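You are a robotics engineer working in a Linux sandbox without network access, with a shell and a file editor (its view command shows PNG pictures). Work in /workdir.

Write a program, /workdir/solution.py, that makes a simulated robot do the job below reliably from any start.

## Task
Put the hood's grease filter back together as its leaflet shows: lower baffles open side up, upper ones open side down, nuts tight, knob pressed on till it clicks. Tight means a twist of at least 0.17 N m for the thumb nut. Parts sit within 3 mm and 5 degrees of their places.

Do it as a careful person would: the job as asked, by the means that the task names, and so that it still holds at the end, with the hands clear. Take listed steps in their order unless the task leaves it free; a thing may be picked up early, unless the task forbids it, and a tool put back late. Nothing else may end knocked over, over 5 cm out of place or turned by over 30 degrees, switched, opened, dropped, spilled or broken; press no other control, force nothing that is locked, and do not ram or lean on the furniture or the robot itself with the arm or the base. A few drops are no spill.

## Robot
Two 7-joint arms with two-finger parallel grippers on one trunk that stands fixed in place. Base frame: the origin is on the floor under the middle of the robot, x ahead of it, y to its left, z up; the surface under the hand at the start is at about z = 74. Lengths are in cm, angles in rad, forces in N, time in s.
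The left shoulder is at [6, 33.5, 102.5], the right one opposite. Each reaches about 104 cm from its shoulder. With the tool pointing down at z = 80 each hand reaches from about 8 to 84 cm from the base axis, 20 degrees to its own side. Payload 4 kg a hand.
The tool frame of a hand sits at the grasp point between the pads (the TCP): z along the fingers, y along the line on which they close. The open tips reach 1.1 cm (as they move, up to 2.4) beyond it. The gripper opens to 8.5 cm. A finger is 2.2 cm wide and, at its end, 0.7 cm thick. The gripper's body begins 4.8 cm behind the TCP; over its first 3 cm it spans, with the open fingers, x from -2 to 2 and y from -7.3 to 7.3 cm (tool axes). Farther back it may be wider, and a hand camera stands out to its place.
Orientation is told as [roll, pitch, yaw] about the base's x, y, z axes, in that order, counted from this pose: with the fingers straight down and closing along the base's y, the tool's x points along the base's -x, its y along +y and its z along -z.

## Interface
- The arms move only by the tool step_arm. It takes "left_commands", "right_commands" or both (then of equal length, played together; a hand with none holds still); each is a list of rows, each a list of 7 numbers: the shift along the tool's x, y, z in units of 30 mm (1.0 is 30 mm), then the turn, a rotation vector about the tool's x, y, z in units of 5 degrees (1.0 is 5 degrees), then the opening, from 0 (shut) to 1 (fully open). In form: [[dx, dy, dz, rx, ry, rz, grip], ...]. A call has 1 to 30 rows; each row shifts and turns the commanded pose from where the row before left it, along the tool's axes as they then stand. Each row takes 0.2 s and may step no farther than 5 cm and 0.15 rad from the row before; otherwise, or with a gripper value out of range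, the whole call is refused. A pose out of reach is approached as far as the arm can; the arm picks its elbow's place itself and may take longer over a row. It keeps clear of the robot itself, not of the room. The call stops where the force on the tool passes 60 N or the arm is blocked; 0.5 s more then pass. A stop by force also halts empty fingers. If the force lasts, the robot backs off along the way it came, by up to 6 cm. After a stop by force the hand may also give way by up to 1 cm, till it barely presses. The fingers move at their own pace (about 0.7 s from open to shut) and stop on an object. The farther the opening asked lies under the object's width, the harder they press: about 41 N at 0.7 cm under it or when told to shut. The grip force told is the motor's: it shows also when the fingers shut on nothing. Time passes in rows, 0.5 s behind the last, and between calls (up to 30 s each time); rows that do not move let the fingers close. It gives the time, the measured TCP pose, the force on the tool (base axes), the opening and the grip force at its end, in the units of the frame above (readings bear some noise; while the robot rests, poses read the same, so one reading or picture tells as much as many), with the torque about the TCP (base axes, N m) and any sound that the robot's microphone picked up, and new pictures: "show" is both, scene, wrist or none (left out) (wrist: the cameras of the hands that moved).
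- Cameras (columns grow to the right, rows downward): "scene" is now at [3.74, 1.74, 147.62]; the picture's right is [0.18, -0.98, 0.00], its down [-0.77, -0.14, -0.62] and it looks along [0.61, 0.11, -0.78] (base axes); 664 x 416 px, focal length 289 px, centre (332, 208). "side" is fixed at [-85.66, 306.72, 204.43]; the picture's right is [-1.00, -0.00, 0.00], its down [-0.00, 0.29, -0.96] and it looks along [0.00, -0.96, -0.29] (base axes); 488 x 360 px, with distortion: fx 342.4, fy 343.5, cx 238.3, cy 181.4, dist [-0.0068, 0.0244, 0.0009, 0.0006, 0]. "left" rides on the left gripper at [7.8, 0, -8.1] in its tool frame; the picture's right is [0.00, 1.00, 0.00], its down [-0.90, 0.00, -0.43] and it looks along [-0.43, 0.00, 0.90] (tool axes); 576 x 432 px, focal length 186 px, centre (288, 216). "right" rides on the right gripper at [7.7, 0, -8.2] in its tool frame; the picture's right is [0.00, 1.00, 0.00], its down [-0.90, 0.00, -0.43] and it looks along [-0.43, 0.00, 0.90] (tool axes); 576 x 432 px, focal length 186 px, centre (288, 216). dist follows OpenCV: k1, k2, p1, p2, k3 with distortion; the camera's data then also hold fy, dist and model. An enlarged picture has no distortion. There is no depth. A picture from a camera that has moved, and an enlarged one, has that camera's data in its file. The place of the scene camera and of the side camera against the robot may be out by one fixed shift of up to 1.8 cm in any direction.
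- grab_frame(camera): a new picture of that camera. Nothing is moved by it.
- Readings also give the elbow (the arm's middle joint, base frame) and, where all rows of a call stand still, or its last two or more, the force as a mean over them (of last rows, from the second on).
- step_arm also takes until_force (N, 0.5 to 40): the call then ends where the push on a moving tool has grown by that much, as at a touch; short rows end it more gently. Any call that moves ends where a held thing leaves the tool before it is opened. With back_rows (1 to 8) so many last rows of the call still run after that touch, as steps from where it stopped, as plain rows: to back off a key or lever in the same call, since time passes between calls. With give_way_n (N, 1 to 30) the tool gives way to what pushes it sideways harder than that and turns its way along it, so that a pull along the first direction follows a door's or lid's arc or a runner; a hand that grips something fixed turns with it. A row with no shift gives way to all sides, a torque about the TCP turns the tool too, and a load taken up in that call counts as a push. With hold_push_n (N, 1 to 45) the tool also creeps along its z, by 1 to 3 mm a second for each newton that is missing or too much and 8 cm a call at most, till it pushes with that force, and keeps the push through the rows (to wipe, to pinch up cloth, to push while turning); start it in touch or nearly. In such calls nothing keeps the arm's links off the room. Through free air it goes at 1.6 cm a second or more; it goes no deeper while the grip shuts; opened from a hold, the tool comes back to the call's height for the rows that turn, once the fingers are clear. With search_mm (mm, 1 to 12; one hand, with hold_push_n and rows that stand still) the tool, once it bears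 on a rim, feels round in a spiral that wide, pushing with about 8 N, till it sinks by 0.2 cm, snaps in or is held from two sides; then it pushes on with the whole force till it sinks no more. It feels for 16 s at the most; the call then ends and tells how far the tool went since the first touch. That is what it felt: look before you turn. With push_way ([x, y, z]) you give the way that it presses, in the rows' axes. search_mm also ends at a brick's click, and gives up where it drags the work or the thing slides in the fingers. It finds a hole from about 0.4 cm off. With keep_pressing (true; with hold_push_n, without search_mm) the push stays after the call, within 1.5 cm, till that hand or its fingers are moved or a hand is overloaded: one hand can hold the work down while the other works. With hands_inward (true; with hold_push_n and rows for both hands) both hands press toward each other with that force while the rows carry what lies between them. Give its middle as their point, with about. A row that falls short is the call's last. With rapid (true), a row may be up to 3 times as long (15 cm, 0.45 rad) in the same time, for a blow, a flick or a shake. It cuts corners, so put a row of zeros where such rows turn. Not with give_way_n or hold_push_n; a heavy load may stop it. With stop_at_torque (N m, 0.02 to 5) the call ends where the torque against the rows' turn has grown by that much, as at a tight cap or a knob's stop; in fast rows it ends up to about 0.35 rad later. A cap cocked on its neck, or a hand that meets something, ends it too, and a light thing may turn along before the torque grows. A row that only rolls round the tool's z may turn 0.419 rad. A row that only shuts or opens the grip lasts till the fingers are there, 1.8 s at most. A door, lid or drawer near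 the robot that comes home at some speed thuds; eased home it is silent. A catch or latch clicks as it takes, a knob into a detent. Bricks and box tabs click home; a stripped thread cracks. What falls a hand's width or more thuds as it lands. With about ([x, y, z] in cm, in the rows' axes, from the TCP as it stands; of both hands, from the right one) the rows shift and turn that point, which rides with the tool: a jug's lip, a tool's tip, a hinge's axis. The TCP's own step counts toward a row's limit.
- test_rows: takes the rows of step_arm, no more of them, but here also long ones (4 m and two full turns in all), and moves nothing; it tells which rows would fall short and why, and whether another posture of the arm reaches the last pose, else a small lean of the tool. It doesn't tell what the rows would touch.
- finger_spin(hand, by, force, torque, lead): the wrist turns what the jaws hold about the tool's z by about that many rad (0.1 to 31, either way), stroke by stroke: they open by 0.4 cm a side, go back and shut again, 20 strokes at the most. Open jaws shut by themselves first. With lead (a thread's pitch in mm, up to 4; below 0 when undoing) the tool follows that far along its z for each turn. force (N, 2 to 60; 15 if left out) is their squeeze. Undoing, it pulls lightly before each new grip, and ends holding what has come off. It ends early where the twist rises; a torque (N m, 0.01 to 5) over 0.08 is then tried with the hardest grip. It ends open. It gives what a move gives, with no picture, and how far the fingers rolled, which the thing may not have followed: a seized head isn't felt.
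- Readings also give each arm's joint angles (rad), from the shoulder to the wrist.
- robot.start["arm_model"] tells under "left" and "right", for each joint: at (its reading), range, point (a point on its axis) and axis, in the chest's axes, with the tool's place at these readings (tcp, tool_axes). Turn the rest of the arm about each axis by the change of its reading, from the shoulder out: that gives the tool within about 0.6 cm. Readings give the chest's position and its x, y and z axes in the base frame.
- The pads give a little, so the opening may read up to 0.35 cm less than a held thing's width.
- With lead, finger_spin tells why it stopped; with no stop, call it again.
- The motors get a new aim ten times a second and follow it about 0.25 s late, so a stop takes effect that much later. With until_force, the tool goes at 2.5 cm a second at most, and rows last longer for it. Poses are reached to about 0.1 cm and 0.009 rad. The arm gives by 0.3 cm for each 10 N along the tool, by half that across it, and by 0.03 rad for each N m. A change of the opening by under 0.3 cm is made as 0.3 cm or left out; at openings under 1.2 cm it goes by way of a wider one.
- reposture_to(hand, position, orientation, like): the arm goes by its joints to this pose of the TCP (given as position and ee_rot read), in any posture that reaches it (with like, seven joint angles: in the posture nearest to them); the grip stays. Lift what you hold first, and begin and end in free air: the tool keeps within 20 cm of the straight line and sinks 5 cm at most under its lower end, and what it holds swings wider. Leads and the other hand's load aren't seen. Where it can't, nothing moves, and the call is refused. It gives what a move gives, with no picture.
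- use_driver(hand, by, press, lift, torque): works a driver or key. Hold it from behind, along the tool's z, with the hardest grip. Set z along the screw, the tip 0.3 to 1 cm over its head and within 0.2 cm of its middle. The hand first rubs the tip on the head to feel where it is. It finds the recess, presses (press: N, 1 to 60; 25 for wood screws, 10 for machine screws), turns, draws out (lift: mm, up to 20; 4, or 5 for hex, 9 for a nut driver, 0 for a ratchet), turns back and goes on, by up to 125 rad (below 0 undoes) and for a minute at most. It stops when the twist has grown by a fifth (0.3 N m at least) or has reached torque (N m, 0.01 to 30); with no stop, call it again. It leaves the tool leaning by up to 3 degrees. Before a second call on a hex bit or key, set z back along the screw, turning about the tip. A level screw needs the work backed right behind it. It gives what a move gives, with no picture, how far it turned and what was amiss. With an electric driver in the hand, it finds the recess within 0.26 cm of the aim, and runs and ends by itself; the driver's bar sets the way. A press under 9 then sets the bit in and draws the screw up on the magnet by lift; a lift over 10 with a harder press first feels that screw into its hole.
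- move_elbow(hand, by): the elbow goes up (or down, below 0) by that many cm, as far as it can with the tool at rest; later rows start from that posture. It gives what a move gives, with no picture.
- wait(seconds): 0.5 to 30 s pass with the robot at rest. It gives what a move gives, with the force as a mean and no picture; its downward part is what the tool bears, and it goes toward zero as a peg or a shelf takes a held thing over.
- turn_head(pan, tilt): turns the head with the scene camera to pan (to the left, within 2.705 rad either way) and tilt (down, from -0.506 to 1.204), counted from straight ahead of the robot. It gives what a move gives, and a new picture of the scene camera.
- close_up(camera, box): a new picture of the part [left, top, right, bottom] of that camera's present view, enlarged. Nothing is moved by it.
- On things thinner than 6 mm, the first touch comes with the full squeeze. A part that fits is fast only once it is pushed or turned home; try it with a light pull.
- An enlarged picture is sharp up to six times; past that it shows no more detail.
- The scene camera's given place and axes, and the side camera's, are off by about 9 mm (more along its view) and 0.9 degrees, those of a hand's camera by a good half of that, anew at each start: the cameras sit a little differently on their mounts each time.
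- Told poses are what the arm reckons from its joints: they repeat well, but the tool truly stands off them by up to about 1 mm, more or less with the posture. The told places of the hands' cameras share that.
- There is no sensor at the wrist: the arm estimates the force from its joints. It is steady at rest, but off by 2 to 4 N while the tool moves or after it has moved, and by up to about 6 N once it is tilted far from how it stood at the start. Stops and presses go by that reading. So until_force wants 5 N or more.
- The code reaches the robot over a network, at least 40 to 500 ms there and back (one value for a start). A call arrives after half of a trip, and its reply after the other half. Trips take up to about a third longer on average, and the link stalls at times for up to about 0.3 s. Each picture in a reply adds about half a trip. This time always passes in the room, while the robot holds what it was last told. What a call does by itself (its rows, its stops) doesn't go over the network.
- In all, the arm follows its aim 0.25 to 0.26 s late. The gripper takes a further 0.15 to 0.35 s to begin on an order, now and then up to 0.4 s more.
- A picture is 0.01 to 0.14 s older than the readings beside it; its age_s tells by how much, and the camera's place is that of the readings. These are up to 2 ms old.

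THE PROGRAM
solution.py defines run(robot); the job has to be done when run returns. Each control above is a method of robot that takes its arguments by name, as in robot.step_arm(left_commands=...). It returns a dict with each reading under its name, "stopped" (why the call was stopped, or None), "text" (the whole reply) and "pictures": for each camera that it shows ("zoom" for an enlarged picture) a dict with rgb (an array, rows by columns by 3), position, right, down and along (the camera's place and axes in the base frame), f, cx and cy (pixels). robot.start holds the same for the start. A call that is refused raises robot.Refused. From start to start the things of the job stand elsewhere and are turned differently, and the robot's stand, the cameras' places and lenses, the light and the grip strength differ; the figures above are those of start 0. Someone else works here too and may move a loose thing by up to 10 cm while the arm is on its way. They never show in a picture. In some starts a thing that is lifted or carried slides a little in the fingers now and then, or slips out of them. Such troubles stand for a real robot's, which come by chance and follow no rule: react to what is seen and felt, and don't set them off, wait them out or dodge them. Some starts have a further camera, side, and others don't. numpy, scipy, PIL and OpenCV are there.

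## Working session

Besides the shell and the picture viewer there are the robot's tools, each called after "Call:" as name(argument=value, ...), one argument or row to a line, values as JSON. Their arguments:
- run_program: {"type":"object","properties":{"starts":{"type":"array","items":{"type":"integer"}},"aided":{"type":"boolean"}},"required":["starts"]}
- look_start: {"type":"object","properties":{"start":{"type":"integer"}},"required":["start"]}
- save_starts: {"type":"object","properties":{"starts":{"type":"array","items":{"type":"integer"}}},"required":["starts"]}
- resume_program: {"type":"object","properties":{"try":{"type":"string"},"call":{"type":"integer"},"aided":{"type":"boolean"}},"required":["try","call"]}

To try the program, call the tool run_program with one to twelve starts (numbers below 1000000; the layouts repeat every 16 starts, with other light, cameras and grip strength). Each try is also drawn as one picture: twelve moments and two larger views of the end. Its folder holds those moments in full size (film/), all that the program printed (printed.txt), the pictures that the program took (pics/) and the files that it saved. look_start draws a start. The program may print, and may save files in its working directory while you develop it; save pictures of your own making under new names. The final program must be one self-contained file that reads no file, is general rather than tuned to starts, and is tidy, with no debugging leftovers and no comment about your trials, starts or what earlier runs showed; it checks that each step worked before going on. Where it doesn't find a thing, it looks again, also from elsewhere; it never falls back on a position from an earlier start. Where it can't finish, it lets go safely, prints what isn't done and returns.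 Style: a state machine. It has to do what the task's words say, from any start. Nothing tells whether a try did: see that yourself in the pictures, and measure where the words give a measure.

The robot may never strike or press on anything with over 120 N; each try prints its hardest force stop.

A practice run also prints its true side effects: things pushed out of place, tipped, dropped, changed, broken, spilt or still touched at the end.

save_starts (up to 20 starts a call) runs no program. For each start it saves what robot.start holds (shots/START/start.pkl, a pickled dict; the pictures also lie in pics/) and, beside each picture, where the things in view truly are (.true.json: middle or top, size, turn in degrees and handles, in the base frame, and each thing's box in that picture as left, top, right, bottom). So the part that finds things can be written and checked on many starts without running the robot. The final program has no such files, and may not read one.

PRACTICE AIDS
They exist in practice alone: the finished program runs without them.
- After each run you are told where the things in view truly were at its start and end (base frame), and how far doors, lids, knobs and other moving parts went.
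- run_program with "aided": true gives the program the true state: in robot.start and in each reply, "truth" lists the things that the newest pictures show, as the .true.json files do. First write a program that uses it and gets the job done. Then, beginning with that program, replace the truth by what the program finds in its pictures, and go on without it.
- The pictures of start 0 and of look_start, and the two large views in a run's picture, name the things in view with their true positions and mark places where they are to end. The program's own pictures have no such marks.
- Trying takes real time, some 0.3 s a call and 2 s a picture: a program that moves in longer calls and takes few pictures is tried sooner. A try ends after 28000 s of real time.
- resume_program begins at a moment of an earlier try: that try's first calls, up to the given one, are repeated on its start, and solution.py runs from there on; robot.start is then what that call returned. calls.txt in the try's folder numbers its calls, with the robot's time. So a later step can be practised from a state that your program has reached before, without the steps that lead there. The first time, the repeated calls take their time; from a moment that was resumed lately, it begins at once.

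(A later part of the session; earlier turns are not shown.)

```bash
cd /workdir; cat src/f_grips.py; sed -n 1,250p src/g_job.py
```

```text
# ------------------------------------------------------------------ choosing a grip

CARRY_Z = BOARD_Z + 5.3
APPROACH = 4.5


@dataclass
class Grip:
    """A way to hold a part: the TCP's pose in the part's axes, the width between the pads, and the opening
    with which the fingers come down."""
    hold: np.ndarray
    width: float
    opening: float
    cost: float = 0.0

    @property
    def release(self):
        return max(self.width + 0.5, 1.25)


def long_grips(shape):
    """Across the part, or by one flange of an open channel where there is no room beside it."""
    bands = [(0, 2 * shape.half_width, 0)] + [(1.42 * s, 0.15, 1.5) for s in SIDES if shape is LOWER]
    leans = [(0.2, 0), (0.35, 0.2), (0.5, 0.6)]
    shifts = [(0, 0), (2.5, 1), (-2.5, 1), (4.5, 2.5), (-4.5, 2.5)]
    heights = [(0.22, 0), (0.5, 0.5)] if shape is BAR else [(0.35, 0), (0.65, 0.5)]
    rooms = [(1.3, 0), (0.7, 0.4)]
    for (side, width, a), (lean, b), (shift, c), (height, d), (room, e) in itertools.product(
            bands, leans, shifts, heights, rooms):
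        hold = hand_pose((shift, side, height + 1.1 * np.sin(lean)), 0, lean)
        yield Grip(hold, width, max(width + room, 1.25), a + b + c + d + e)


def round_grips(shape, leans=(0,), shifts=(0,)):
    """Round the head."""
    depths = [(0.6 if shape is NUT else 0.8, 0), (0.35, 0.8)]
    for lean, shift, (depth, cost), room in itertools.product(leans, shifts, depths, (1.3, 0.7)):
        hold = hand_pose((0, 0, shape.height - 0.45), 0, lean) @ pose([shift, 0, depth])
        width = 2 * shape.half_width
        yield Grip(hold, width, width + room, cost + abs(shift) + abs(lean) + 1.3 - room)


def usual_grips(part):
    return list(round_grips(part.shape) if part.shape.round else long_grips(part.shape))


def awkward_grips(part):
    """Grips that only serve to move a part that is hemmed in or has tipped over: aslant, shallow, from a side."""
    shape = part.shape
    if shape.round:
        leans = [lean for lean in 0.262 * np.arange(-2, 12) if abs(abs(lean) - tilt_of(part.pose)) < 1.1]
        return list(round_grips(shape, leans, shifts=(0, 0.35, -0.35, 0.7, -0.7)))
    grips = []
    for quarter, lean, shift, depth, room in itertools.product(
            (0, 1, -1), (0.05, 0.3), (0, 2, -2, 4, -4, 6, -6), (0.9, 0.55, 0.3), (1.3, 0.7)):
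        width, height = np.roll([2 * shape.half_width, shape.height], quarter)
        sideways = pose(shape.height / 2 * UP, turn([quarter * np.pi / 2, 0, 0]))
        hold = sideways @ hand_pose((shift, 0, height / 2 - depth + 1.1 * np.sin(lean)), 0, lean)
        grips.append(Grip(hold, width, width + room, abs(shift) / 2 + 2 * (1 - depth) + 1.3 - room))
    return grips


def spins(part):
    """The poses that mean the same for a part that is alike when turned about its own axis."""
    if part.shape.round and np.sin(tilt_of(part.pose)) < 0.25:
        return [part.pose @ level((0, 0, 0), yaw - yaw_of(part.pose)) for yaw in np.arange(16) * np.pi / 8]
    uphill = np.arctan2(part.pose[2, 1], part.pose[2, 0]) if part.shape.round else 0
    return [part.pose @ level((0, 0, 0), uphill + yaw) for yaw in (0, np.pi)]


def at_carry_height(tool, hold):
    """The tool's pose, raised till the held part passes over everything on the bench."""
    return raised(tool, max(CARRY_Z - (tool @ inv(hold))[2, 3], 2))


def hand_clears(tool, opening, things, gap=0.1):
    hand = Thing(gripper_shape(round(opening, 1), with_camera=True), tool)
    near = (thing for thing in things if thing.distance([tool[:3, 3]])[0] < 24)
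    return all(hand.gap(thing) > gap for thing in near)


def choose_grip(arms, part, grips, targets, things):
    """The arm, the grip, and the part's poses before and after, for the easiest way to bring the part to one
    of the targets (a cost and a pose each). None if there is no way."""
    things = [thing for thing in things if thing is not part]
    starts, ways = spins(part), []
    for grip in grips:
        for arm in arms:
            def strain(where):
                tool = where @ grip.hold
                return arm.strain(tool, drawn_back(tool, APPROACH), at_carry_height(tool, grip.hold))
            picks = [(strain(start), start) for start in starts]
            puts = [(cost + strain(target), target) for cost, target in targets]
            ways += [(grip.cost + a + b, arm, grip, start, target) for a, start in picks for b, target in puts]
    known = {}

    def clear(where, grip, opening):
        key = id(where), id(grip), opening
        if key not in known:
            known[key] = hand_clears(where @ grip.hold, opening, things)
        return known[key]

    for cost, arm, grip, start, target in sorted(ways, key=lambda way: way[0]):
        if cost == np.inf:
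            return None
        if clear(target, grip, grip.release) and clear(start, grip, grip.opening):
            return arm, grip, start, target


# ------------------------------------------------------------------ the job

NUT_TORQUE = 0.24
KNOB_FORCES = (36, 45, 45)
TOUCH = 7
SURE, FAIR = 0.72, 0.55
MOST_TROUBLES, MOST_ROUNDS, MOST_STATES = 30, 120, 1000


class Job:
    """The state machine. Each state is a method that returns the next state, or raises Trouble."""

    def __init__(self, robot):
        self.arms = [Arm(robot, name) for name in ("left", "right")]
        self.frame = self.home = self.bench = self.knob_side = None
        self.seats, self.loose, self.tried = [], [], []
        self.surveys = self.rounds = self.troubles = 0
        # The part in work, its seat (None while it is only moved aside), its poses before and after,
        # the planned grip, and the TCP's pose in the part's axes while the part is held.
        self.part = self.seat = self.origin = self.target = self.grip = self.hold = None

    # -------------------------------------------------------------- what is where

    def seated(self, seat):
        return Thing(seat.shape, self.frame.pose @ seat.place)

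    def assembly(self, but=None):
        pin = Thing(KNOB_PIN, self.frame.pose @ level((0, STUD_Y * self.knob_side, RIM_Z)))
        return [self.frame, pin, *(self.seated(seat) for seat in self.seats if seat.filled and seat is not but)]

    def screens(self, thing):
        """What may hide some of the thing from a camera."""
        things = [*self.assembly(), *(part for part in self.loose if not part.shape.round)]
        near = (other for other in things if other.distance([thing.position])[0] < thing.shape.radius + 4)
        return [self.bench.board, *(other for other in near if other is not thing)]

    def obstacles(self):
        return [self.bench.surroundings, self.bench.board, *self.assembly(), *self.loose]

    def lacking(self, shape):
        """Whether fewer such parts are known to lie about than there are empty seats for them."""
        kinds = kinds_of(shape)
        return (sum(part.shape in kinds for part in self.loose)
                < sum(seat.shape in kinds and not seat.filled for seat in self.seats))

    def work_place(self):
        """Where the frame lies during the work: near enough for the far studs, and still on the board."""
        room = self.bench.half_size[0] + placed(inv(self.bench.pose), self.home[:3, 3])[0] - WALL_X
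        for draw in np.arange(0, room + 0.4, 0.2):
            place = self.home @ pose([-draw, 0, 0])
            far_studs = [(arm, placed(place, [STUD_X, STUD_Y * arm.side, CARRY_Z - BOARD_Z])) for arm in self.arms]
            if max(arm.stretch(hand_pose(stud, 0)) for arm, stud in far_studs) < Arm.REACH - 4:
                break
        return place

    def lane(self):
        """The room that the frame takes, on its way to its work place too."""
        ends = [placed(inv(self.home) @ place, FRAME.points) for place in (self.frame.pose, self.work_place())]
        low, high = np.min(ends, axis=(0, 1)), np.max(ends, axis=(0, 1))
        return Thing(Shape([(low[0], high[0], low[1], high[1], -2, 12)]), self.home)

    def inward(self):
        """The way from the seat to the frame's middle, in the frame's axes."""
        return np.arctan2(-self.seat.place[1, 3], -self.seat.place[0, 3])

    def height_over_target(self):
        return (self.arm.tool @ inv(self.hold))[2, 3] - self.target[2, 3]

    def lies_in(self, part, seat):
        """Whether a baffle or a bar lies in this seat, or a nut or the knob sits on the tip of its stud or lower."""
        heights = np.arange(0, seat.entry, 0.1) if part.shape.round else [0]
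        return part.shape is seat.shape and min(part.stray(raised(self.seated(seat).pose, z)) for z in heights) < 0.45

    def tries(self, part):
        return sum(norm(part.position - spot) < 2 for spot in self.tried)

    def fill(self, seat):
        self.loose.remove(self.part)
        self.part, seat.filled, seat.done = None, True, not seat.shape.round

    # -------------------------------------------------------------- moves that several states use

    def use(self, arm):
        if arm is not self.arm:
            self.park(self.arm)
        self.arm = arm

    def park(self, arm):
        arm.move(raised(arm.aim, max(CARRY_Z + 3 - tips_of(arm.aim)[2], 0)), hand_pose((35, 37 * arm.side, 104), 0))

    def travel(self, target, opening):
        """Takes the empty hand to the target over everything on the bench."""
        arm = self.arm
        over = [raised(tool, max(CARRY_Z + 1.5 - tips_of(tool)[2], 0)) for tool in (arm.aim, target)]
        if over[0][2, 3] > arm.aim[2, 3] + 2:
            arm.move(over[0])
        arm.opening = opening
        arm.move(*over, target, rest=2)

    def carry(self, target):
        """Lifts the held part and takes it over the target."""
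        self.arm.move(at_carry_height(self.arm.aim, self.hold), stride=1.2)
        self.arm.move(at_carry_height(target @ self.hold, self.hold), stride=2.5, rest=2)

    def close_on(self, tool, width):
        """Brings the open fingers down along their own axis and shuts them on something of this width."""
        arm = self.arm
        arm.settle(drawn_back(tool, 1.8))
        if arm.move(tool, stride=0.6, until_force=TOUCH + 2) and norm(arm.tool[:3, 3] - tool[:3, 3]) > 0.25:
            raise Trouble("the fingers met something on their way down")
        arm.set_opening(0)
        if not max(width - 0.45, width / 3) < arm.width < width + 0.25:
            raise Trouble(f"the fingers hold {arm.width} cm, not {width:.1f} cm")

    def lower_onto(self, target):
        """Lowers the held part till it is at the target or touches something."""
        self.arm.move(raised(target, -0.25) @ self.hold, stride=0.25, until_force=TOUCH)

    def let_go(self):
        self.part.pose, self.hold = self.arm.tool @ inv(self.hold), None
        self.arm.set_opening(self.grip.release)

    # -------------------------------------------------------------- looks that several states use

    def find_frame(self):
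        """Looks for the frame over a wide area, from several places if need be."""
        arm, shape = self.arm, frame_with([seat for seat in self.seats if seat.filled])
        expected = self.frame.pose if self.frame else level((68, 0, BOARD_Z))
        guesses = [(Thing(shape, expected), (0.6, 0.6, 0, 0, 0, 0.04))]
        guesses += [(Thing(shape, expected @ pose([x, y, 0])), (3, 3, 0, 0, 0, 0.08))
                    for y in (0, 9, -9, 18, -18) for x in (3, -3, 9, -9)]
        for side in (0, 10, -10):
            self.travel(arm.viewpoint(expected[:3, 3] + [0, side, 0], 36, lean=0.25), FULL_OPENING)
            seen, share = best_fit(guesses, [arm.look()], [], enough=0.62)
            if share > 0.45:
                self.frame = Thing(FRAME, seen.pose)
                return
        raise Trouble("the frame was not found")

    def see_frame(self, around=None, spread=0.3):
        """Takes the frame's pose from a new picture, of its whole or of the part around a point."""
        points = self.frame.points()
        view = self.arm.look(points if around is None else points[norm(points - around, axis=1) < 14])
        expected = Thing(FRAME, level((*self.frame.position[:2], BOARD_Z), yaw_of(self.frame.pose)))
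        seen, share = fit(expected, [view], (spread, spread, 0.05, 0.002, 0.002, spread / 20), self.screens(self.frame))
        if share < 0.5:
            raise Trouble("the frame is not where it was")
        self.frame.pose = seen.pose

    def see_held_part(self):
        """Takes the part's pose in the hand from a new picture, as it may slide. Tells whether it was seen."""
        arm, shape = self.arm, self.part.shape
        expected = Thing(shape, arm.tool @ inv(self.hold))
        spreads = ([(0.12, 0.05, 0.15, 0.005, 0.02, 0), (0.4, 0.05, 0.4, 0.005, 0.15, 0)] if shape.round else
                   [(0.2, 0.06, 0.12, 0.005, 0.012, 0.006), (0.8, 0.1, 0.4, 0.01, 0.1, 0.01)])
        seen, share = best_fit([(expected, spread) for spread in spreads], [arm.look_at(expected, 0.5)], [], SURE)
        if share > FAIR:
            self.part.pose, self.hold = seen.pose, inv(seen.pose) @ arm.tool
        return share > FAIR

    def aim_at_seat(self):
        """Looks at the held part and at the frame, and renews the target from that."""
        if not self.see_held_part():
            raise Trouble(f"the {NAMES[self.part.shape]} is not as it was taken")
        in_frame = inv(self.frame.pose) @ self.target
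        self.see_frame(around=self.part.position)
        self.target = self.frame.pose @ in_frame

    def look_down_on(self, part, margin):
        """Two pictures of the part from above, from either side."""
        heading = 0 if part.shape.round else wrapped(yaw_of(part.pose), np.pi)
        self.use(max(self.arms, key=lambda arm: arm.side * part.position[1] + 15 * (arm is self.arm)))
        above = self.arm.viewpoint(part.position, 19 if part.shape.round else 23, heading, 0.15)
        views = []
        for side in SIDES:
            self.travel(self.arm.within_reach(above @ pose([0, side * (5 + self.surveys % 3), 0])), 5)
            views.append(self.arm.look_at(part, margin))
        return views

    def examine(self, part):
        """Settles what a loose part is and how it lies."""
        seen, share = identify(part, self.look_down_on(part, 2.2), self.bench, self.screens(part))
        if share < SURE:
            ground = [thing for thing in self.obstacles() if thing is not part]
            fallen = find_fallen(part, self.look_down_on(part, 6), ground)
            seen, share = fallen if fallen[1] > share + 0.05 else (seen, share)
        if share < (SURE + FAIR) / 2:
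            raise Trouble(f"the {NAMES[part.shape]} is not where it was")
        part.shape, part.pose = seen.shape, seen.pose

    def see_over_seat(self):
        """The nut or the knob that was left on its seat, and its height over that seat."""
        seat = self.seat
        place = self.seated(seat).pose
        tools = [hand_pose(place[:3, 3] + (seat.shape.height + 1.6) * UP, self.inward() + aside)
                 for aside in (0, 0.5, -0.5, 1, -1)]
        arm, tool = min(itertools.product(self.arms, tools),
                        key=lambda way: way[0].strain(way[1]) + (way[0] is not self.arm))
        self.use(arm)
        self.travel(tool, 2 * seat.shape.half_width + 1.3)
        self.see_frame(around=place[:3, 3], spread=0.6)
        expected = Thing(seat.shape, raised(self.seated(seat).pose, 0.2))
        seen, share = fit(expected, [arm.look_at(expected, 0.8)], (0.1, 0.1, 0.3, 0.03, 0.03, 0), self.assembly(seat))
        print("over seat", (inv(self.seated(seat).pose) @ seen.pose)[:3, 3].round(2), round(tilt_of(seen.pose), 3))
        if share < FAIR or not self.lies_in(seen, seat):
            self.part, seat.filled = expected, False
            raise Trouble(f"the {NAMES[seat.shape]} has left its seat")
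        return seen, seen.position[2] - self.seated(seat).position[2]

    # -------------------------------------------------------------- states: getting to know the bench

    def prepare(self):
        """Finds the frame, and learns from it how each hand's camera sits and how it renders colours."""
        for arm in self.arms:
            arm.raise_elbow()
        self.park(next(arm for arm in self.arms if arm is not self.arm))
        self.find_frame()
        for arm in self.arms:
            self.use(arm)
            views = []
            for heading, lean in ((0, 0.4), (1.3 * arm.side, 0.1), (-1.3 * arm.side, 0.3), (0, 0)):
                self.travel(arm.viewpoint(self.frame.position, 25 + self.troubles, heading, lean), FULL_OPENING)
                views.append(arm.look(self.frame.points()))
            mount_error, frame_pose, consistent = calibrate(self.frame, views, [])
            if not consistent:
                raise Trouble(f"the {arm.name} camera's views of the frame disagree")
            arm.mount_error, self.frame.pose = mount_error, frame_pose
            for view in views:
                view.camera = view.told @ mount_error
            arm.wood_tint = wood_tint(self.frame, views[0])
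        pins = {side: Thing(KNOB_PIN, self.frame.pose @ level((0, STUD_Y * side, RIM_Z))) for side in SIDES}
        self.knob_side = max(SIDES, key=lambda side: fit(pins[side], views, (0.03, 0.03, 0, 0, 0, 0), [self.frame])[1])
        self.home = level((*self.frame.position[:2], BOARD_Z), yaw_of(self.frame.pose))
        self.seats = leaflet_seats(self.knob_side)
        return self.survey

    def survey(self):
        """Maps the bench and the loose parts, each time from somewhat other places."""
        if self.surveys:
            self.find_frame()
        shift = 3 * np.array([np.sin(2 * self.surveys), np.sin(3 * self.surveys), 0])
        self.surveys += 1
        views = []
        for arm in sorted(self.arms, key=lambda arm: arm is not self.arm):
            self.use(arm)
            for x, y, lean in ((-6, 28, 0.25), (-27, 22, 0.05)):
                station = self.home[:3, 3] + [x, y * arm.side, 26] + shift
                self.travel(arm.within_reach(hand_pose(station, 0, lean)), FULL_OPENING)
                views.append((arm.look(), arm.wood_tint))
```

```bash
cd /workdir; sed -n 251,560p src/g_job.py
```

```text
        if not self.bench:
            plan = Plan(views)
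            self.bench = Bench(plan.patch("wood", 0.75), plan.patch("table", 4))
        self.loose = loose_parts(views, self.bench, self.assembly())
        # The survey doesn't show what has fallen on the frame or on other parts.
        if self.part and self.lacking(self.part.shape):
            self.loose.append(self.part)
        print("loose", [(NAMES[part.shape][:7], part.position.round(1).tolist()) for part in self.loose])
        return self.survey if self.surveys < 3 and any(map(self.lacking, NAMES)) else self.choose

    def choose(self):
        """Decides what comes next."""
        self.rounds += 1
        self.seat = next((seat for seat in self.seats if not seat.done), None)
        if not self.seat:
            return self.return_frame
        if self.rounds > MOST_ROUNDS:
            return self.finish
        if self.seat.filled:
            return self.check_nut if self.seat.shape is NUT else self.press_knob
        lane = self.lane()
        parts = [part for part in self.loose if lane.distance(part.points()).min() < 1.2 and self.tries(part) < 4]
        if parts:
            self.seat = None
        elif not any(seat.filled for seat in self.seats) and self.frame.stray(self.work_place()) > 1.5:
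            return self.draw_frame
        else:
            parts = [part for part in self.loose if part.shape is self.seat.shape]
        if not parts:
            raise Trouble(f"no {NAMES[self.seat.shape]} was found")
        place = self.seated(self.seat).position if self.seat else self.frame.position
        self.part = min(parts, key=lambda part: (self.tries(part), part.shape.round, norm(part.position - place)))
        return self.pick_up

    # -------------------------------------------------------------- states: moving the frame

    def slide_frame(self, place, handle, width):
        """Takes the frame by the handle (a point in its axes) and slides it along the board to the place."""
        holds = [hand_pose(handle + 1.1 * np.sin(lean) * UP, side * np.pi / 2, lean)
                 for side in SIDES for lean in (0.2, 0.35)]
        arm, hold = min(itertools.product(self.arms, holds),
                        key=lambda way: way[0].strain(self.frame.pose @ way[1], place @ way[1]))
        self.use(arm)
        self.travel(drawn_back(self.frame.pose @ hold, APPROACH + 2), width + 1.4)
        self.see_frame(spread=0.6)
        self.close_on(self.frame.pose @ hold, width)
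        goal = place @ hold
        arm.move(raised(goal, arm.aim[2, 3] - goal[2, 3]), stride=0.5, until_force=30)
        self.frame.pose = arm.tool @ inv(hold)
        arm.set_opening(width + 1.4)
        arm.move(drawn_back(arm.aim, APPROACH + 2), rest=2)
        self.see_frame(spread=0.8)
        if self.frame.stray(place) > 1.5:
            raise Trouble("the frame did not slide to its place")

    def draw_frame(self):
        self.slide_frame(self.work_place(), np.array([-WALL_X, 0, 0.9]), 0.35)
        return self.choose

    def return_frame(self):
        self.slide_frame(self.home, np.array([-STUD_X, 0, RIM_Z + 0.25]), 2 * BAR.half_width)
        return self.finish

    # -------------------------------------------------------------- states: moving a part

    def seat_targets(self):
        """The part's poses in its seat. Over a stud or a pin the camera looks from the frame's middle."""
        place = self.seated(self.seat).pose
        if not self.seat.shape.round:
            return [(0, place @ level((0, 0, 0), yaw)) for yaw in (0, np.pi)]
        return [(abs(aside), place @ level((0, 0, 0), self.inward() + aside)) for aside in (0, 0.5, -0.5, 1, -1)]

    def aside_targets(self):
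        """The part's poses on free ground near by, where both arms reach a small part. A part that has tipped
        over is turned as near to upright as the hand can bring it."""
        part, shape = self.part, self.part.shape
        obstacles = [thing for thing in (self.lane(), *self.loose) if thing is not part]
        worst = max if shape.round else min
        spots = sorted(self.bench.free_spots(part, obstacles, room=3),
                       key=lambda spot: worst(arm.stretch(hand_pose(spot[:3, 3], 0)) for arm in self.arms) > 66)
        yaws, hinge, tilts = ((np.arange(8) * np.pi / 4, 1, (0.35, np.pi / 2)) if shape.round else
                              ((0, np.pi), 0, (0.8,)))
        tips = [0] + [side * tilt for tilt in tilts for side in SIDES if tilt < tilt_of(part.pose) - 0.3]
        places = [(0.2 * k, spot @ level((0, 0, 0), yaw)) for k, spot in enumerate(spots[:12:4]) for yaw in yaws]
        return [(cost + 8 * abs(tip), tipped_over(shape, place, tip * place[:3, hinge]))
                for cost, place in places for tip in tips]

    def plan_move(self):
        """The way to bring the part to its seat or, if it can't go there as it lies, to free ground."""
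        part, things = self.part, self.obstacles()
        plain = usual_grips(part) if tilt_of(part.pose) < (0.25 if part.shape.round else 0.7) else []
        way = self.seat and choose_grip(self.arms, part, plain, self.seat_targets(), things)
        if way:
            return way
        self.seat, targets = None, self.aside_targets()
        return (choose_grip(self.arms, part, plain, targets, things)
                or choose_grip(self.arms, part, awkward_grips(part), targets, things))

    def pick_up(self):
        """Takes the part and carries it over its seat or over free ground."""
        part = self.part
        self.tried.append(part.position)
        self.examine(part)
        for seat in self.seats:
            if not seat.filled and self.lies_in(part, seat):
                self.fill(seat)
                return self.choose
        if self.seat and part.shape is not self.seat.shape:
            return self.choose
        way = self.plan_move()
        if not way:
            return self.rake
        arm, self.grip, part.pose, self.target = way
        print("grip", NAMES[part.shape], arm.name, round(self.grip.cost, 2), round(self.grip.width, 2),
              round(tilt_of(part.pose), 2), self.target[:3, 3].round(1), round(tilt_of(self.target), 2))
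        self.use(arm)
        self.travel(drawn_back(part.pose @ self.grip.hold, APPROACH), self.grip.opening)
        tipping = 0.04 if tilt_of(part.pose) > 0.05 else 0.003
        spread = (0.3, 0.3, 0.08 + 4 * tipping, tipping, tipping, 0 if part.shape.round else 0.015)
        seen, share = fit(part, [arm.look_at(part, 0.8)], spread, self.screens(part))
        if share < FAIR:
            raise Trouble(f"the {NAMES[part.shape]} has moved")
        self.origin = part.pose = seen.pose
        self.close_on(part.pose @ self.grip.hold, self.grip.width)
        self.hold = self.grip.hold
        self.carry(self.target)
        if not self.seat:
            return self.set_down
        return self.set_on_stud if part.shape is NUT else self.insert

    def rake(self):
        """Draws a part that can't be gripped where it lies toward open ground, under the shut fingertips."""
        part = self.part
        others = [thing for thing in (self.bench.surroundings, *self.assembly(), *self.loose) if thing is not part]
        ways = [3 * turn(angle * UP)[:, 0] for angle in np.arange(8) * np.pi / 4]
        way = max(ways, key=lambda way: min(thing.distance(part.points() + way + 2 * UP).mean() for thing in others))
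        top = np.r_[part.middle[:2], part.points()[:, 2].max()]
        tools = [hand_pose(top, yaw_of(part.pose) + half_turn) for half_turn in (0, np.pi)]
        arm, tool = min(itertools.product(self.arms, tools), key=lambda way: way[0].strain(way[1]))
        self.use(arm)
        self.travel(raised(tool, 1.5), 0)
        arm.move(raised(tool, -1.5), stride=0.25, until_force=TOUCH - 1)
        arm.run_rows(arm.path([pose(way) @ arm.aim], 0.3), hold_push_n=4)
        arm.draw_back()
        part.pose = pose(way / 2) @ part.pose
        return self.survey

    def set_down(self):
        """Puts the held part on free ground."""
        seen = self.see_held_part()
        self.lower_onto(self.target)
        if seen and self.height_over_target() > 0.5:
            raise Trouble(f"something lies where the {NAMES[self.part.shape]} was to be put")
        self.let_go()
        self.arm.move(drawn_back(self.arm.aim, 3), stride=1.5)
        return self.choose

    def insert(self):
        """Lowers the held part over its pins till it lies in its seat."""
        arm, seat = self.arm, self.seat
        self.aim_at_seat()
        for _ in range(4):
            arm.settle(raised(self.target, seat.entry + 0.35) @ self.hold)
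            self.aim_at_seat()
            arm.settle(raised(self.target, seat.entry + 0.15) @ self.hold)
            self.lower_onto(self.target)
            print("height", round(self.height_over_target(), 2))
            if self.height_over_target() < (0.6 if seat.shape is KNOB else 0.3):
                self.let_go()
                return self.check_seat
        raise Trouble(f"the {NAMES[seat.shape]} does not go into its seat")

    def check_seat(self):
        """Sees from above whether the part that was let go lies in its seat."""
        arm, seat, part = self.arm, self.seat, self.part
        arm.move(raised(arm.aim, 4), stride=1.5, rest=2)
        if part.shape is not KNOB:
            self.see_frame()
            expected = self.seated(seat)
            seen, share = fit(expected, [arm.look_at(part, 1)], (0.2, 0.2, 0.25, 0.02, 0.03, 0.02), self.assembly())
            print("stray", round(seen.stray(expected.pose), 2), share)
            if share < FAIR or not self.lies_in(seen, seat):
                raise Trouble(f"the {NAMES[part.shape]} does not lie in its seat")
        self.fill(seat)
        return self.choose

    # -------------------------------------------------------------- states: making things fast

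    def set_on_stud(self):
        """Sets the held nut on its stud, with the wrist wound back for the first turn."""
        arm = self.arm
        self.aim_at_seat()
        self.target = self.target @ level((0, 0, 0), 2.3 - arm.roll(arm.aim))
        arm.move(at_carry_height(self.target @ self.hold, self.hold))
        arm.settle(raised(self.target, self.seat.entry + 0.2) @ self.hold)
        arm.move(self.target @ self.hold, stride=0.15, until_force=TOUCH - 1)
        print("height", round(self.height_over_target(), 2))
        self.fill(self.seat)
        return self.start_thread

    def start_thread(self):
        """Gives the nut between the fingers most of a turn under a light push."""
        arm, hold, self.hold = self.arm, self.hold, None
        for _ in range(2):
            nut = arm.aim @ inv(hold)
            turns = [nut @ level((0, 0, 0), -angle) @ hold for angle in 0.14 * np.arange(1, 18)]
            arm.run_rows(turns, hold_push_n=5)
        return self.tighten

    def tighten(self):
        """Spins the nut between the fingers down till it takes the torque."""
        for _ in range(4):
            stopped = self.arm.spin(by=31, force=15, torque=NUT_TORQUE, lead=1)
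            self.seat.forced = "rose to the torque" in stopped
            if stopped:
                break
        self.arm.set_opening(2 * NUT.half_width + 1.3)
        return self.check_nut

    def check_nut(self):
        """A nut is tight if it took the torque and lies on the bar. If not, the fingers go round it again."""
        seat = self.seat
        nut, height = self.see_over_seat()
        if seat.forced and height < 0.3:
            seat.done = True
            return self.choose
        seat.efforts += 1
        if seat.efforts > 4:
            return self.finish
        arm, grip = self.arm, next(round_grips(NUT))
        heading = swing_and_heading(arm.aim)[1] + 2.3 - arm.roll(arm.aim)
        self.close_on(level(nut.position, heading) @ grip.hold, grip.width)
        if seat.forced:
            arm.spin(by=-4, force=15, lead=-1)
            arm.set_opening(grip.opening)
            seat.forced = False
            return self.check_nut
        if height < 0.4:
            return self.tighten
        self.hold = grip.hold
        return self.start_thread

    def press_knob(self):
        """Presses on the knob's head with shut fingers till it clicks."""
        seat = self.seat
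        knob, height = self.see_over_seat()
        if seat.forced and height < 0.3:
            seat.done = True
            return self.choose
        if seat.efforts == len(KNOB_FORCES):
            return self.finish
        arm = self.arm
        arm.opening = 0
        arm.settle(hand_pose(placed(knob.pose, [0, 0, KNOB.height + 0.9]), swing_and_heading(arm.aim)[1]))
        seat.efforts += 1
        seat.forced = arm.press(KNOB_FORCES[seat.efforts - 1])
        return self.press_knob

    # -------------------------------------------------------------- states: trouble and the end

    def recover(self):
        """Gets the hand clear. A part that is still held goes back to where it was taken from."""
        arm = self.arm
        self.troubles += 1
        arm.run_rows([arm.aim] * 2)
        if self.hold is not None and arm.width > self.grip.width / 3:
            self.carry(self.origin)
            self.lower_onto(self.origin)
            self.let_go()
        elif self.hold is not None:
            self.part.pose, self.hold = arm.tool @ inv(self.hold), None
        if arm.opening < arm.width - 0.1:
            arm.set_opening(max(arm.width + 0.6, 1.25))
        if tips_of(arm.aim)[2] < CARRY_Z:
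            arm.draw_back()
        if self.troubles > MOST_TROUBLES:
            return self.finish
        return self.survey if self.seats else self.prepare

    def finish(self):
        self.park(self.arm)

    def report(self):
        undone = [NAMES[seat.shape] for seat in self.seats if not seat.done] if self.seats else ["the whole filter"]
        if self.seats and self.frame.stray(self.home) > 3:
            undone.append("pushing the frame back")
        print("Not done: " + ", ".join(undone) if undone else "Done: the filter is together.")


def run(robot):
    job = Job(robot)
    state = job.prepare
    for _ in range(MOST_STATES):
        try:
            print("state", state.__name__)
            state = state()
        except (Trouble, robot.Refused) as trouble:
            print(f"Trouble: {trouble}")
            state = job.recover
        if not state:
            break
    job.report()
```

```bash
cd /workdir; cat dev/build.py dev/hooks.py dev/inject.py dev/seeded.py dev/lib.py dev/show.py dev/sub.py dev/tr.sh
```

```text
import sys,glob
parts=sorted(glob.glob('/workdir/src/*.py'))
a=sys.argv[1:]
if a and a[0]=='clean': text=''.join(open(f).read() for f in parts)
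else:
    text=''.join(open(f).read() for f in parts)+''.join('\n\n'+open(f).read() for f in a)+open('/workdir/dev/hooks.py').read()
compile(text,'solution.py','exec'); open('/workdir/solution.py','w').write(text); print(len(text.split('\n')),'lines')


# ---- development hooks
import pickle as _pickle, time as _time, traceback as _tb
_OUT = open('trace.txt', 'w'); _print = print
def print(*a, **k):
    _print(*a, file=_OUT, flush=True)
    if a and str(a[0]).startswith(('CRASH', 'real', 'Done', 'Not done')): _print(*[str(x)[:160] if not str(a[0]).startswith('CRASH') else x for x in a])
_LOG = dict(views=[], fits=[], notes=[])
def _name(shape):
    return next((k for k, v in globals().items() if v is shape), '?')
def _six(T): return np.round(np.r_[T[:3, 3], turn_vector(T)], 3).tolist()
_look = Arm.look
def _look2(self, *a, **k):
    v = _look(self, *a, **k); v.id = len(_LOG['views'])
    _LOG['views'].append(dict(png=cv2.imencode('.png', v.rgb)[1], told=v.told, fix=self.mount_error.copy(), f=v.focal, c=v.centre + .5, tool=self.tool,
        width=self.width, hand=self.name, clock=self.reply['clock'], call=_REC.n, truth=_REC.truth))
    v.e = _LOG['views'][-1]
    return v
Arm.look = _look2
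_fit = fit; _QUIET = []
def fit(thing, views, spread, others, *a, **k):
    view = views[0]
    others = [o for o in others if o is not thing]
    r, q = _fit(thing, views, spread, others, *a, **k)
    _LOG['fits'].append(dict(view=getattr(view, 'id', None), views=[v.id for v in views], camera=view.camera.copy(), shape=_name(thing.shape), prior=thing.pose.copy(), spread=list(spread), others=[(_name(o.shape), o.pose.copy()) for o in others], result=r.pose.copy(), q=q))
    if not _QUIET: print(f"    fit#{len(_LOG['fits'])-1} v{getattr(view,'id',None)} {_name(thing.shape)} q={q:.2f} at {_six(r.pose)} d={_six(inv(thing.pose) @ r.pose)}")
    return r, q
class _Rec:
    def __init__(s, r): s.r = r; s.start = r.start; s.Refused = r.Refused; s.n = 0; s.truth = None
    def __getattr__(s, name):
        def call(**k):
            rep = (globals().get('_inject') or (lambda r, name, k: getattr(r, name)(**k)))(s.r, name, k); s.n += 1
            if 'truth' in rep: s.truth = rep['truth']
            if name in ('grab_frame', 'close_up'): return rep
            if name == 'test_rows': print(f'  [{s.n}] test', rep['text'][:300].replace('\n', ' | ')); return rep
            h = k.get('hand') or ('left' if 'left_commands' in k else 'right')
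            opts = {a: b for a, b in k.items() if not a.endswith('commands') and a != 'hand'}
            extra = [l for l in rep['text'].split('\n') if not l.startswith(('left_', 'right_', 'chest', 'head', 'clock', 'left joints', 'right joints'))]
            print(f"  [{s.n}] t={rep['clock']} {h[0]} {name[:6]} n={len(k.get(h + '_commands', []))} {opts or ''} p={rep[h + '_position']} r={rep[h + '_ee_rot']} F={rep[h + '_contact_force']} w={rep[h + '_gripper_width']} g={rep[h + '_grip_force']} ey={rep[h + '_elbow'][1]} j7={rep[h + '_joint angles'][6]}", ' | '.join(extra))
            return rep
        return call
_init = Job.__init__
def _init2(self, robot):
    global _JOB
    _JOB = self; _init(self, robot)
Job.__init__ = _init2
def _pack(t): return (_name(t.shape), t.pose.copy(), None if _name(t.shape) != '?' else (t.shape.boxes.copy(), t.shape.rods.copy()))
_ff = find_fallen
def find_fallen(part, views, ground, *a, **k):
    _QUIET.append(1); t = _time.process_time()
    try: seen, q = _ff(part, views, ground, *a, **k)
    finally: _QUIET.pop()
    truth = [e for e in (views[-1].e['truth'] or []) if e['name'] in NAMES[part.shape]]
    near = min(truth, key=lambda e: norm(e['centre'] - seen.middle), default=None)
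    _LOG['notes'].append(dict(part=_pack(part), views=[v.id for v in views], ground=[_pack(g) for g in ground], seen=_pack(seen), q=q, truth=near))
    print(f"fallen#{len(_LOG['notes'])-1} v{views[0].id} {_name(part.shape)} from {part.middle.round(1)} -> {_name(seen.shape)} q={q:.2f} mid {seen.middle.round(1)} tilt {np.degrees(tilt_of(seen.pose)):.0f} | truth", near and (near['centre'], near['tilt']), f'cpu {_time.process_time() - t:.0f}')
    return seen, q
_run = run
def run(robot):
    global _REC
    _REC = _Rec(robot); t = _time.time()
    try: _run(_REC)
    except Exception: print('CRASH', _tb.format_exc())
    finally:
        _pickle.dump(_LOG, open('log.pkl', 'wb')); print('real time', round(_time.time() - t), 'troubles', _JOB.troubles, 'cpu', round(_time.process_time()))
# practice: drops parts on purpose near the frame, and skips the spinning
_RND = np.random.default_rng(); _ARMED = dict(part=None, rows=None)
def _inject(r, name, k):
    job = globals().get('_JOB')
    if name != 'step_arm' or job is None or job.hold is None or not job.seat or job.arm.opening > 0:
        if job is not None and job.hold is None: _ARMED['part'] = None
        return getattr(r, name)(**k)
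    if _ARMED['part'] is None:
        _ARMED['part'] = job.part
        far = max(norm(job.part.position[:2] - job.target[:2, 3]), 1)
        inside = 16 if not job.part.shape.round else 14
        first = 5 + max(far - inside - norm(job.target[:2, 3] - job.frame.position[:2]), 0) / 2.5
        last = 5 + far / 2.5 + (10 if not job.part.shape.round else 18)
        _ARMED['rows'] = int(_RND.uniform(first, last)) if _RND.random() < _P_DROP[job.part.shape.round] else None
    key = job.arm.name + '_commands'; rows = k[key]
    if _ARMED['rows'] is None: return r.step_arm(**k)
    if _ARMED['rows'] >= len(rows):
        _ARMED['rows'] -= len(rows); return r.step_arm(**k)
    j = max(_ARMED['rows'] - 1, 0); _ARMED['rows'] = None
    g = (max(job.arm.width + 0.6, 1.3)) / FULL_OPENING
    tail = (rows[j:j + 3] + [[0.] * 7] * 3)[:3]
    r.step_arm(**{key: (rows[:j] + [[*row[:6], g] for row in tail])[-30:]})
    rep = r.step_arm(**{key: [[0, 0, -0.01, 0, 0, 0, 0]]}) if tips_of(job.arm.aim)[2] > 0 else None
    rep['stopped'] = 'INJECTED: the held thing left the tool'
    return rep
_P_DROP = {False: 0.4, True: 0.55}
def _tighten(self):
    self.arm.set_opening(2 * NUT.half_width + 1.3); self.seat.done = True
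    return self.choose
_tighten.__name__ = 'tighten'; Job.tighten = _tighten
# practice: seeds the search for a fallen part with the truth
_plain_find = find_fallen
def find_fallen(part, views, ground):
    truth = [e for v in views for e in (v.e['truth'] or []) if e['name'] in NAMES[part.shape]]
    known = [g.middle for g in ground if g.shape in kinds_of(part.shape)]
    truth = [e for e in truth if all(norm(e['centre'] - m) > 0.9 for m in known)]
    if not truth or part.shape is KNOB:
        seen, q = fit(Thing(part.shape, level(part.position)).landed(ground), views, (2, 2, 1, 0, 0, 0), ground[1:]) if part.shape.round else (part, 0)
        return _plain_find(seen, views, ground)
    e = min(truth, key=lambda e: norm(e['centre'] - part.middle))
    seed = Thing(part.shape, level(np.array(e['centre']) - part.shape.height / 2 * UP, np.radians(e['yaw']) + (0 if e['size'][0] > e['size'][1] else np.pi / 2)))
    guesses = [(Thing(g.shape, pose(e['centre'] - g.middle) @ g.pose), (0.15, 0.15, 0.15, *s[3:])) for g, s in fallen_guesses(seed, ground)]
    return best_fit(guesses, views, ground[1:], enough=1)
import sys, glob, pickle, types, os
sys.path.insert(0,'/workdir/dev')
from mont import mont
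import numpy as np, cv2
np.set_printoptions(precision=3,suppress=True,linewidth=170)
def source(): return ''.join(open(f).read() for f in sorted(glob.glob('/workdir/src/*.py')))
def module():
    m=types.ModuleType('sol'); sys.modules['sol']=m
    open('/tmp/sol_src.py','w').write(source())
    exec(compile(source(),'/tmp/sol_src.py','exec'),m.__dict__); return m
S=module()
from scipy.spatial.transform import Rotation as Rot
def tool(last,h): return S.pose(last[h+'_position'],Rot.from_euler('xyz',last[h+'_ee_rot']).as_matrix()@np.diag([-1.,1,-1]))
def old(run,fix=np.zeros(6)):
    out=[]
    for e in pickle.load(open(f'/workdir/runs/{run}_start3/log.pkl','rb')):
        h=e['hand']; v=S.View(e['pic'],S.nudge(np.array(fix)),S.Thing(S.gripper_shape(e['last'][h+'_gripper_width']),tool(e['last'],h))); v.e=e; out.append(v)
    return out
def draw(v,things,others=(),k=1.5,cols=((255,0,0),(0,255,255),(255,255,0),(255,0,255))):
    im=cv2.resize(v.rgb,None,fx=k,fy=k,interpolation=cv2.INTER_CUBIC)
    for j,t in enumerate(things):
        oth=[o for o in list(others)+list(things) if o is not t]
        if t is v.gripper: P=t.points()
        else: P=S.placed(t.pose,v.visible_edges(t,oth)[0])
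        for q in v.project(P):
            if abs(q).max()<5000: cv2.circle(im,tuple(np.round(((q+.5)*k-.5)*16).astype(int).tolist()),13,cols[j%len(cols)],-1,cv2.LINE_AA,4)
    return im
def six(T): return np.r_[T[:3,3],S.turn_vector(T)]
def load(run):
    d=glob.glob(f'/workdir/runs/{run}')[0]; L=pickle.load(open(d+'/log.pkl','rb')); vs=[]
    for i,e in enumerate(L['views']):
        T=e['told']; v=S.View(dict(rgb=cv2.imdecode(e['png'],1),position=T[:3,3],right=T[:3,0],down=T[:3,1],along=T[:3,2],f=e['f'],cx=e['c'][0],cy=e['c'][1]),e['fix'],S.Thing(S.gripper_shape(e['width']),e['tool'])); v.e=e; v.id=i; vs.append(v)
    return vs,L['fits']
def thing(name,T): return S.Thing(getattr(S,name),T) if hasattr(S,name) else None
# show.py RUN k FIT...   : overlays of logged fits
from lib import *
run=sys.argv[1]; k=float(sys.argv[2]); V,F=load(run); ims=[]
for a in sys.argv[3:]:
    if a[0]=='v': ims.append(cv2.resize(V[int(a[1:])].rgb,None,fx=k,fy=k,interpolation=cv2.INTER_CUBIC)); continue
    f=F[int(a)]; v=V[f['view']]; v.camera=f['camera']
    oth=[t for t in (thing(n,T) for n,T in f['others']) if t]
    im=draw(v,[thing(f['shape'],f['result'])],oth,k=k); cv2.putText(im,f"#{a} v{f['view']} {f['shape']} {f['q']:.2f}",(5,18),0,.6,(0,255,0),2); ims.append(im)
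mont(ims,'/workdir/pics/a.png',max(1,int(1750/(576*k))),1)
def sub(p, *pairs):
    p='/workdir/src/'+p if '/' not in p else p
    s=open(p).read()
    for a,b in pairs:
        assert s.count(a)==1,(p,a,s.count(a))
        s=s.replace(a,b)
    open(p,'w').write(s)
def between(p,a,b,new):
    p='/workdir/src/'+p if '/' not in p else p
    s=open(p).read(); i=s.index(a); j=s.index(b,i) if b else len(s)
    open(p,'w').write(s[:i]+new+s[j:])
#!/bin/bash
# compact trace: tr.sh RUN FROM TO
sed -n "${2:-1},${3:-9999}p" runs/$1/trace.txt | sed -E 's/ step_a//; s/\| ?stopped: .*//; s/the commanded pose.*//; s/stopped in row ([0-9]+) \([a-z ]+\): the force on the tool changed by as much as was asked; /TOUCH\1/; s/ ey=[-0-9.]+ j7=[-0-9.]+//; s/, /,/g; s/until_force/uf/; s/ g=0\.[0-9]//; s/(-?)0\.0([],])/0\2/g' | cut -c1-${W:-170}
```

```bash
cd /workdir; python3 dev/build.py dev/inject.py dev/seeded.py
```

```text
1636 lines
```

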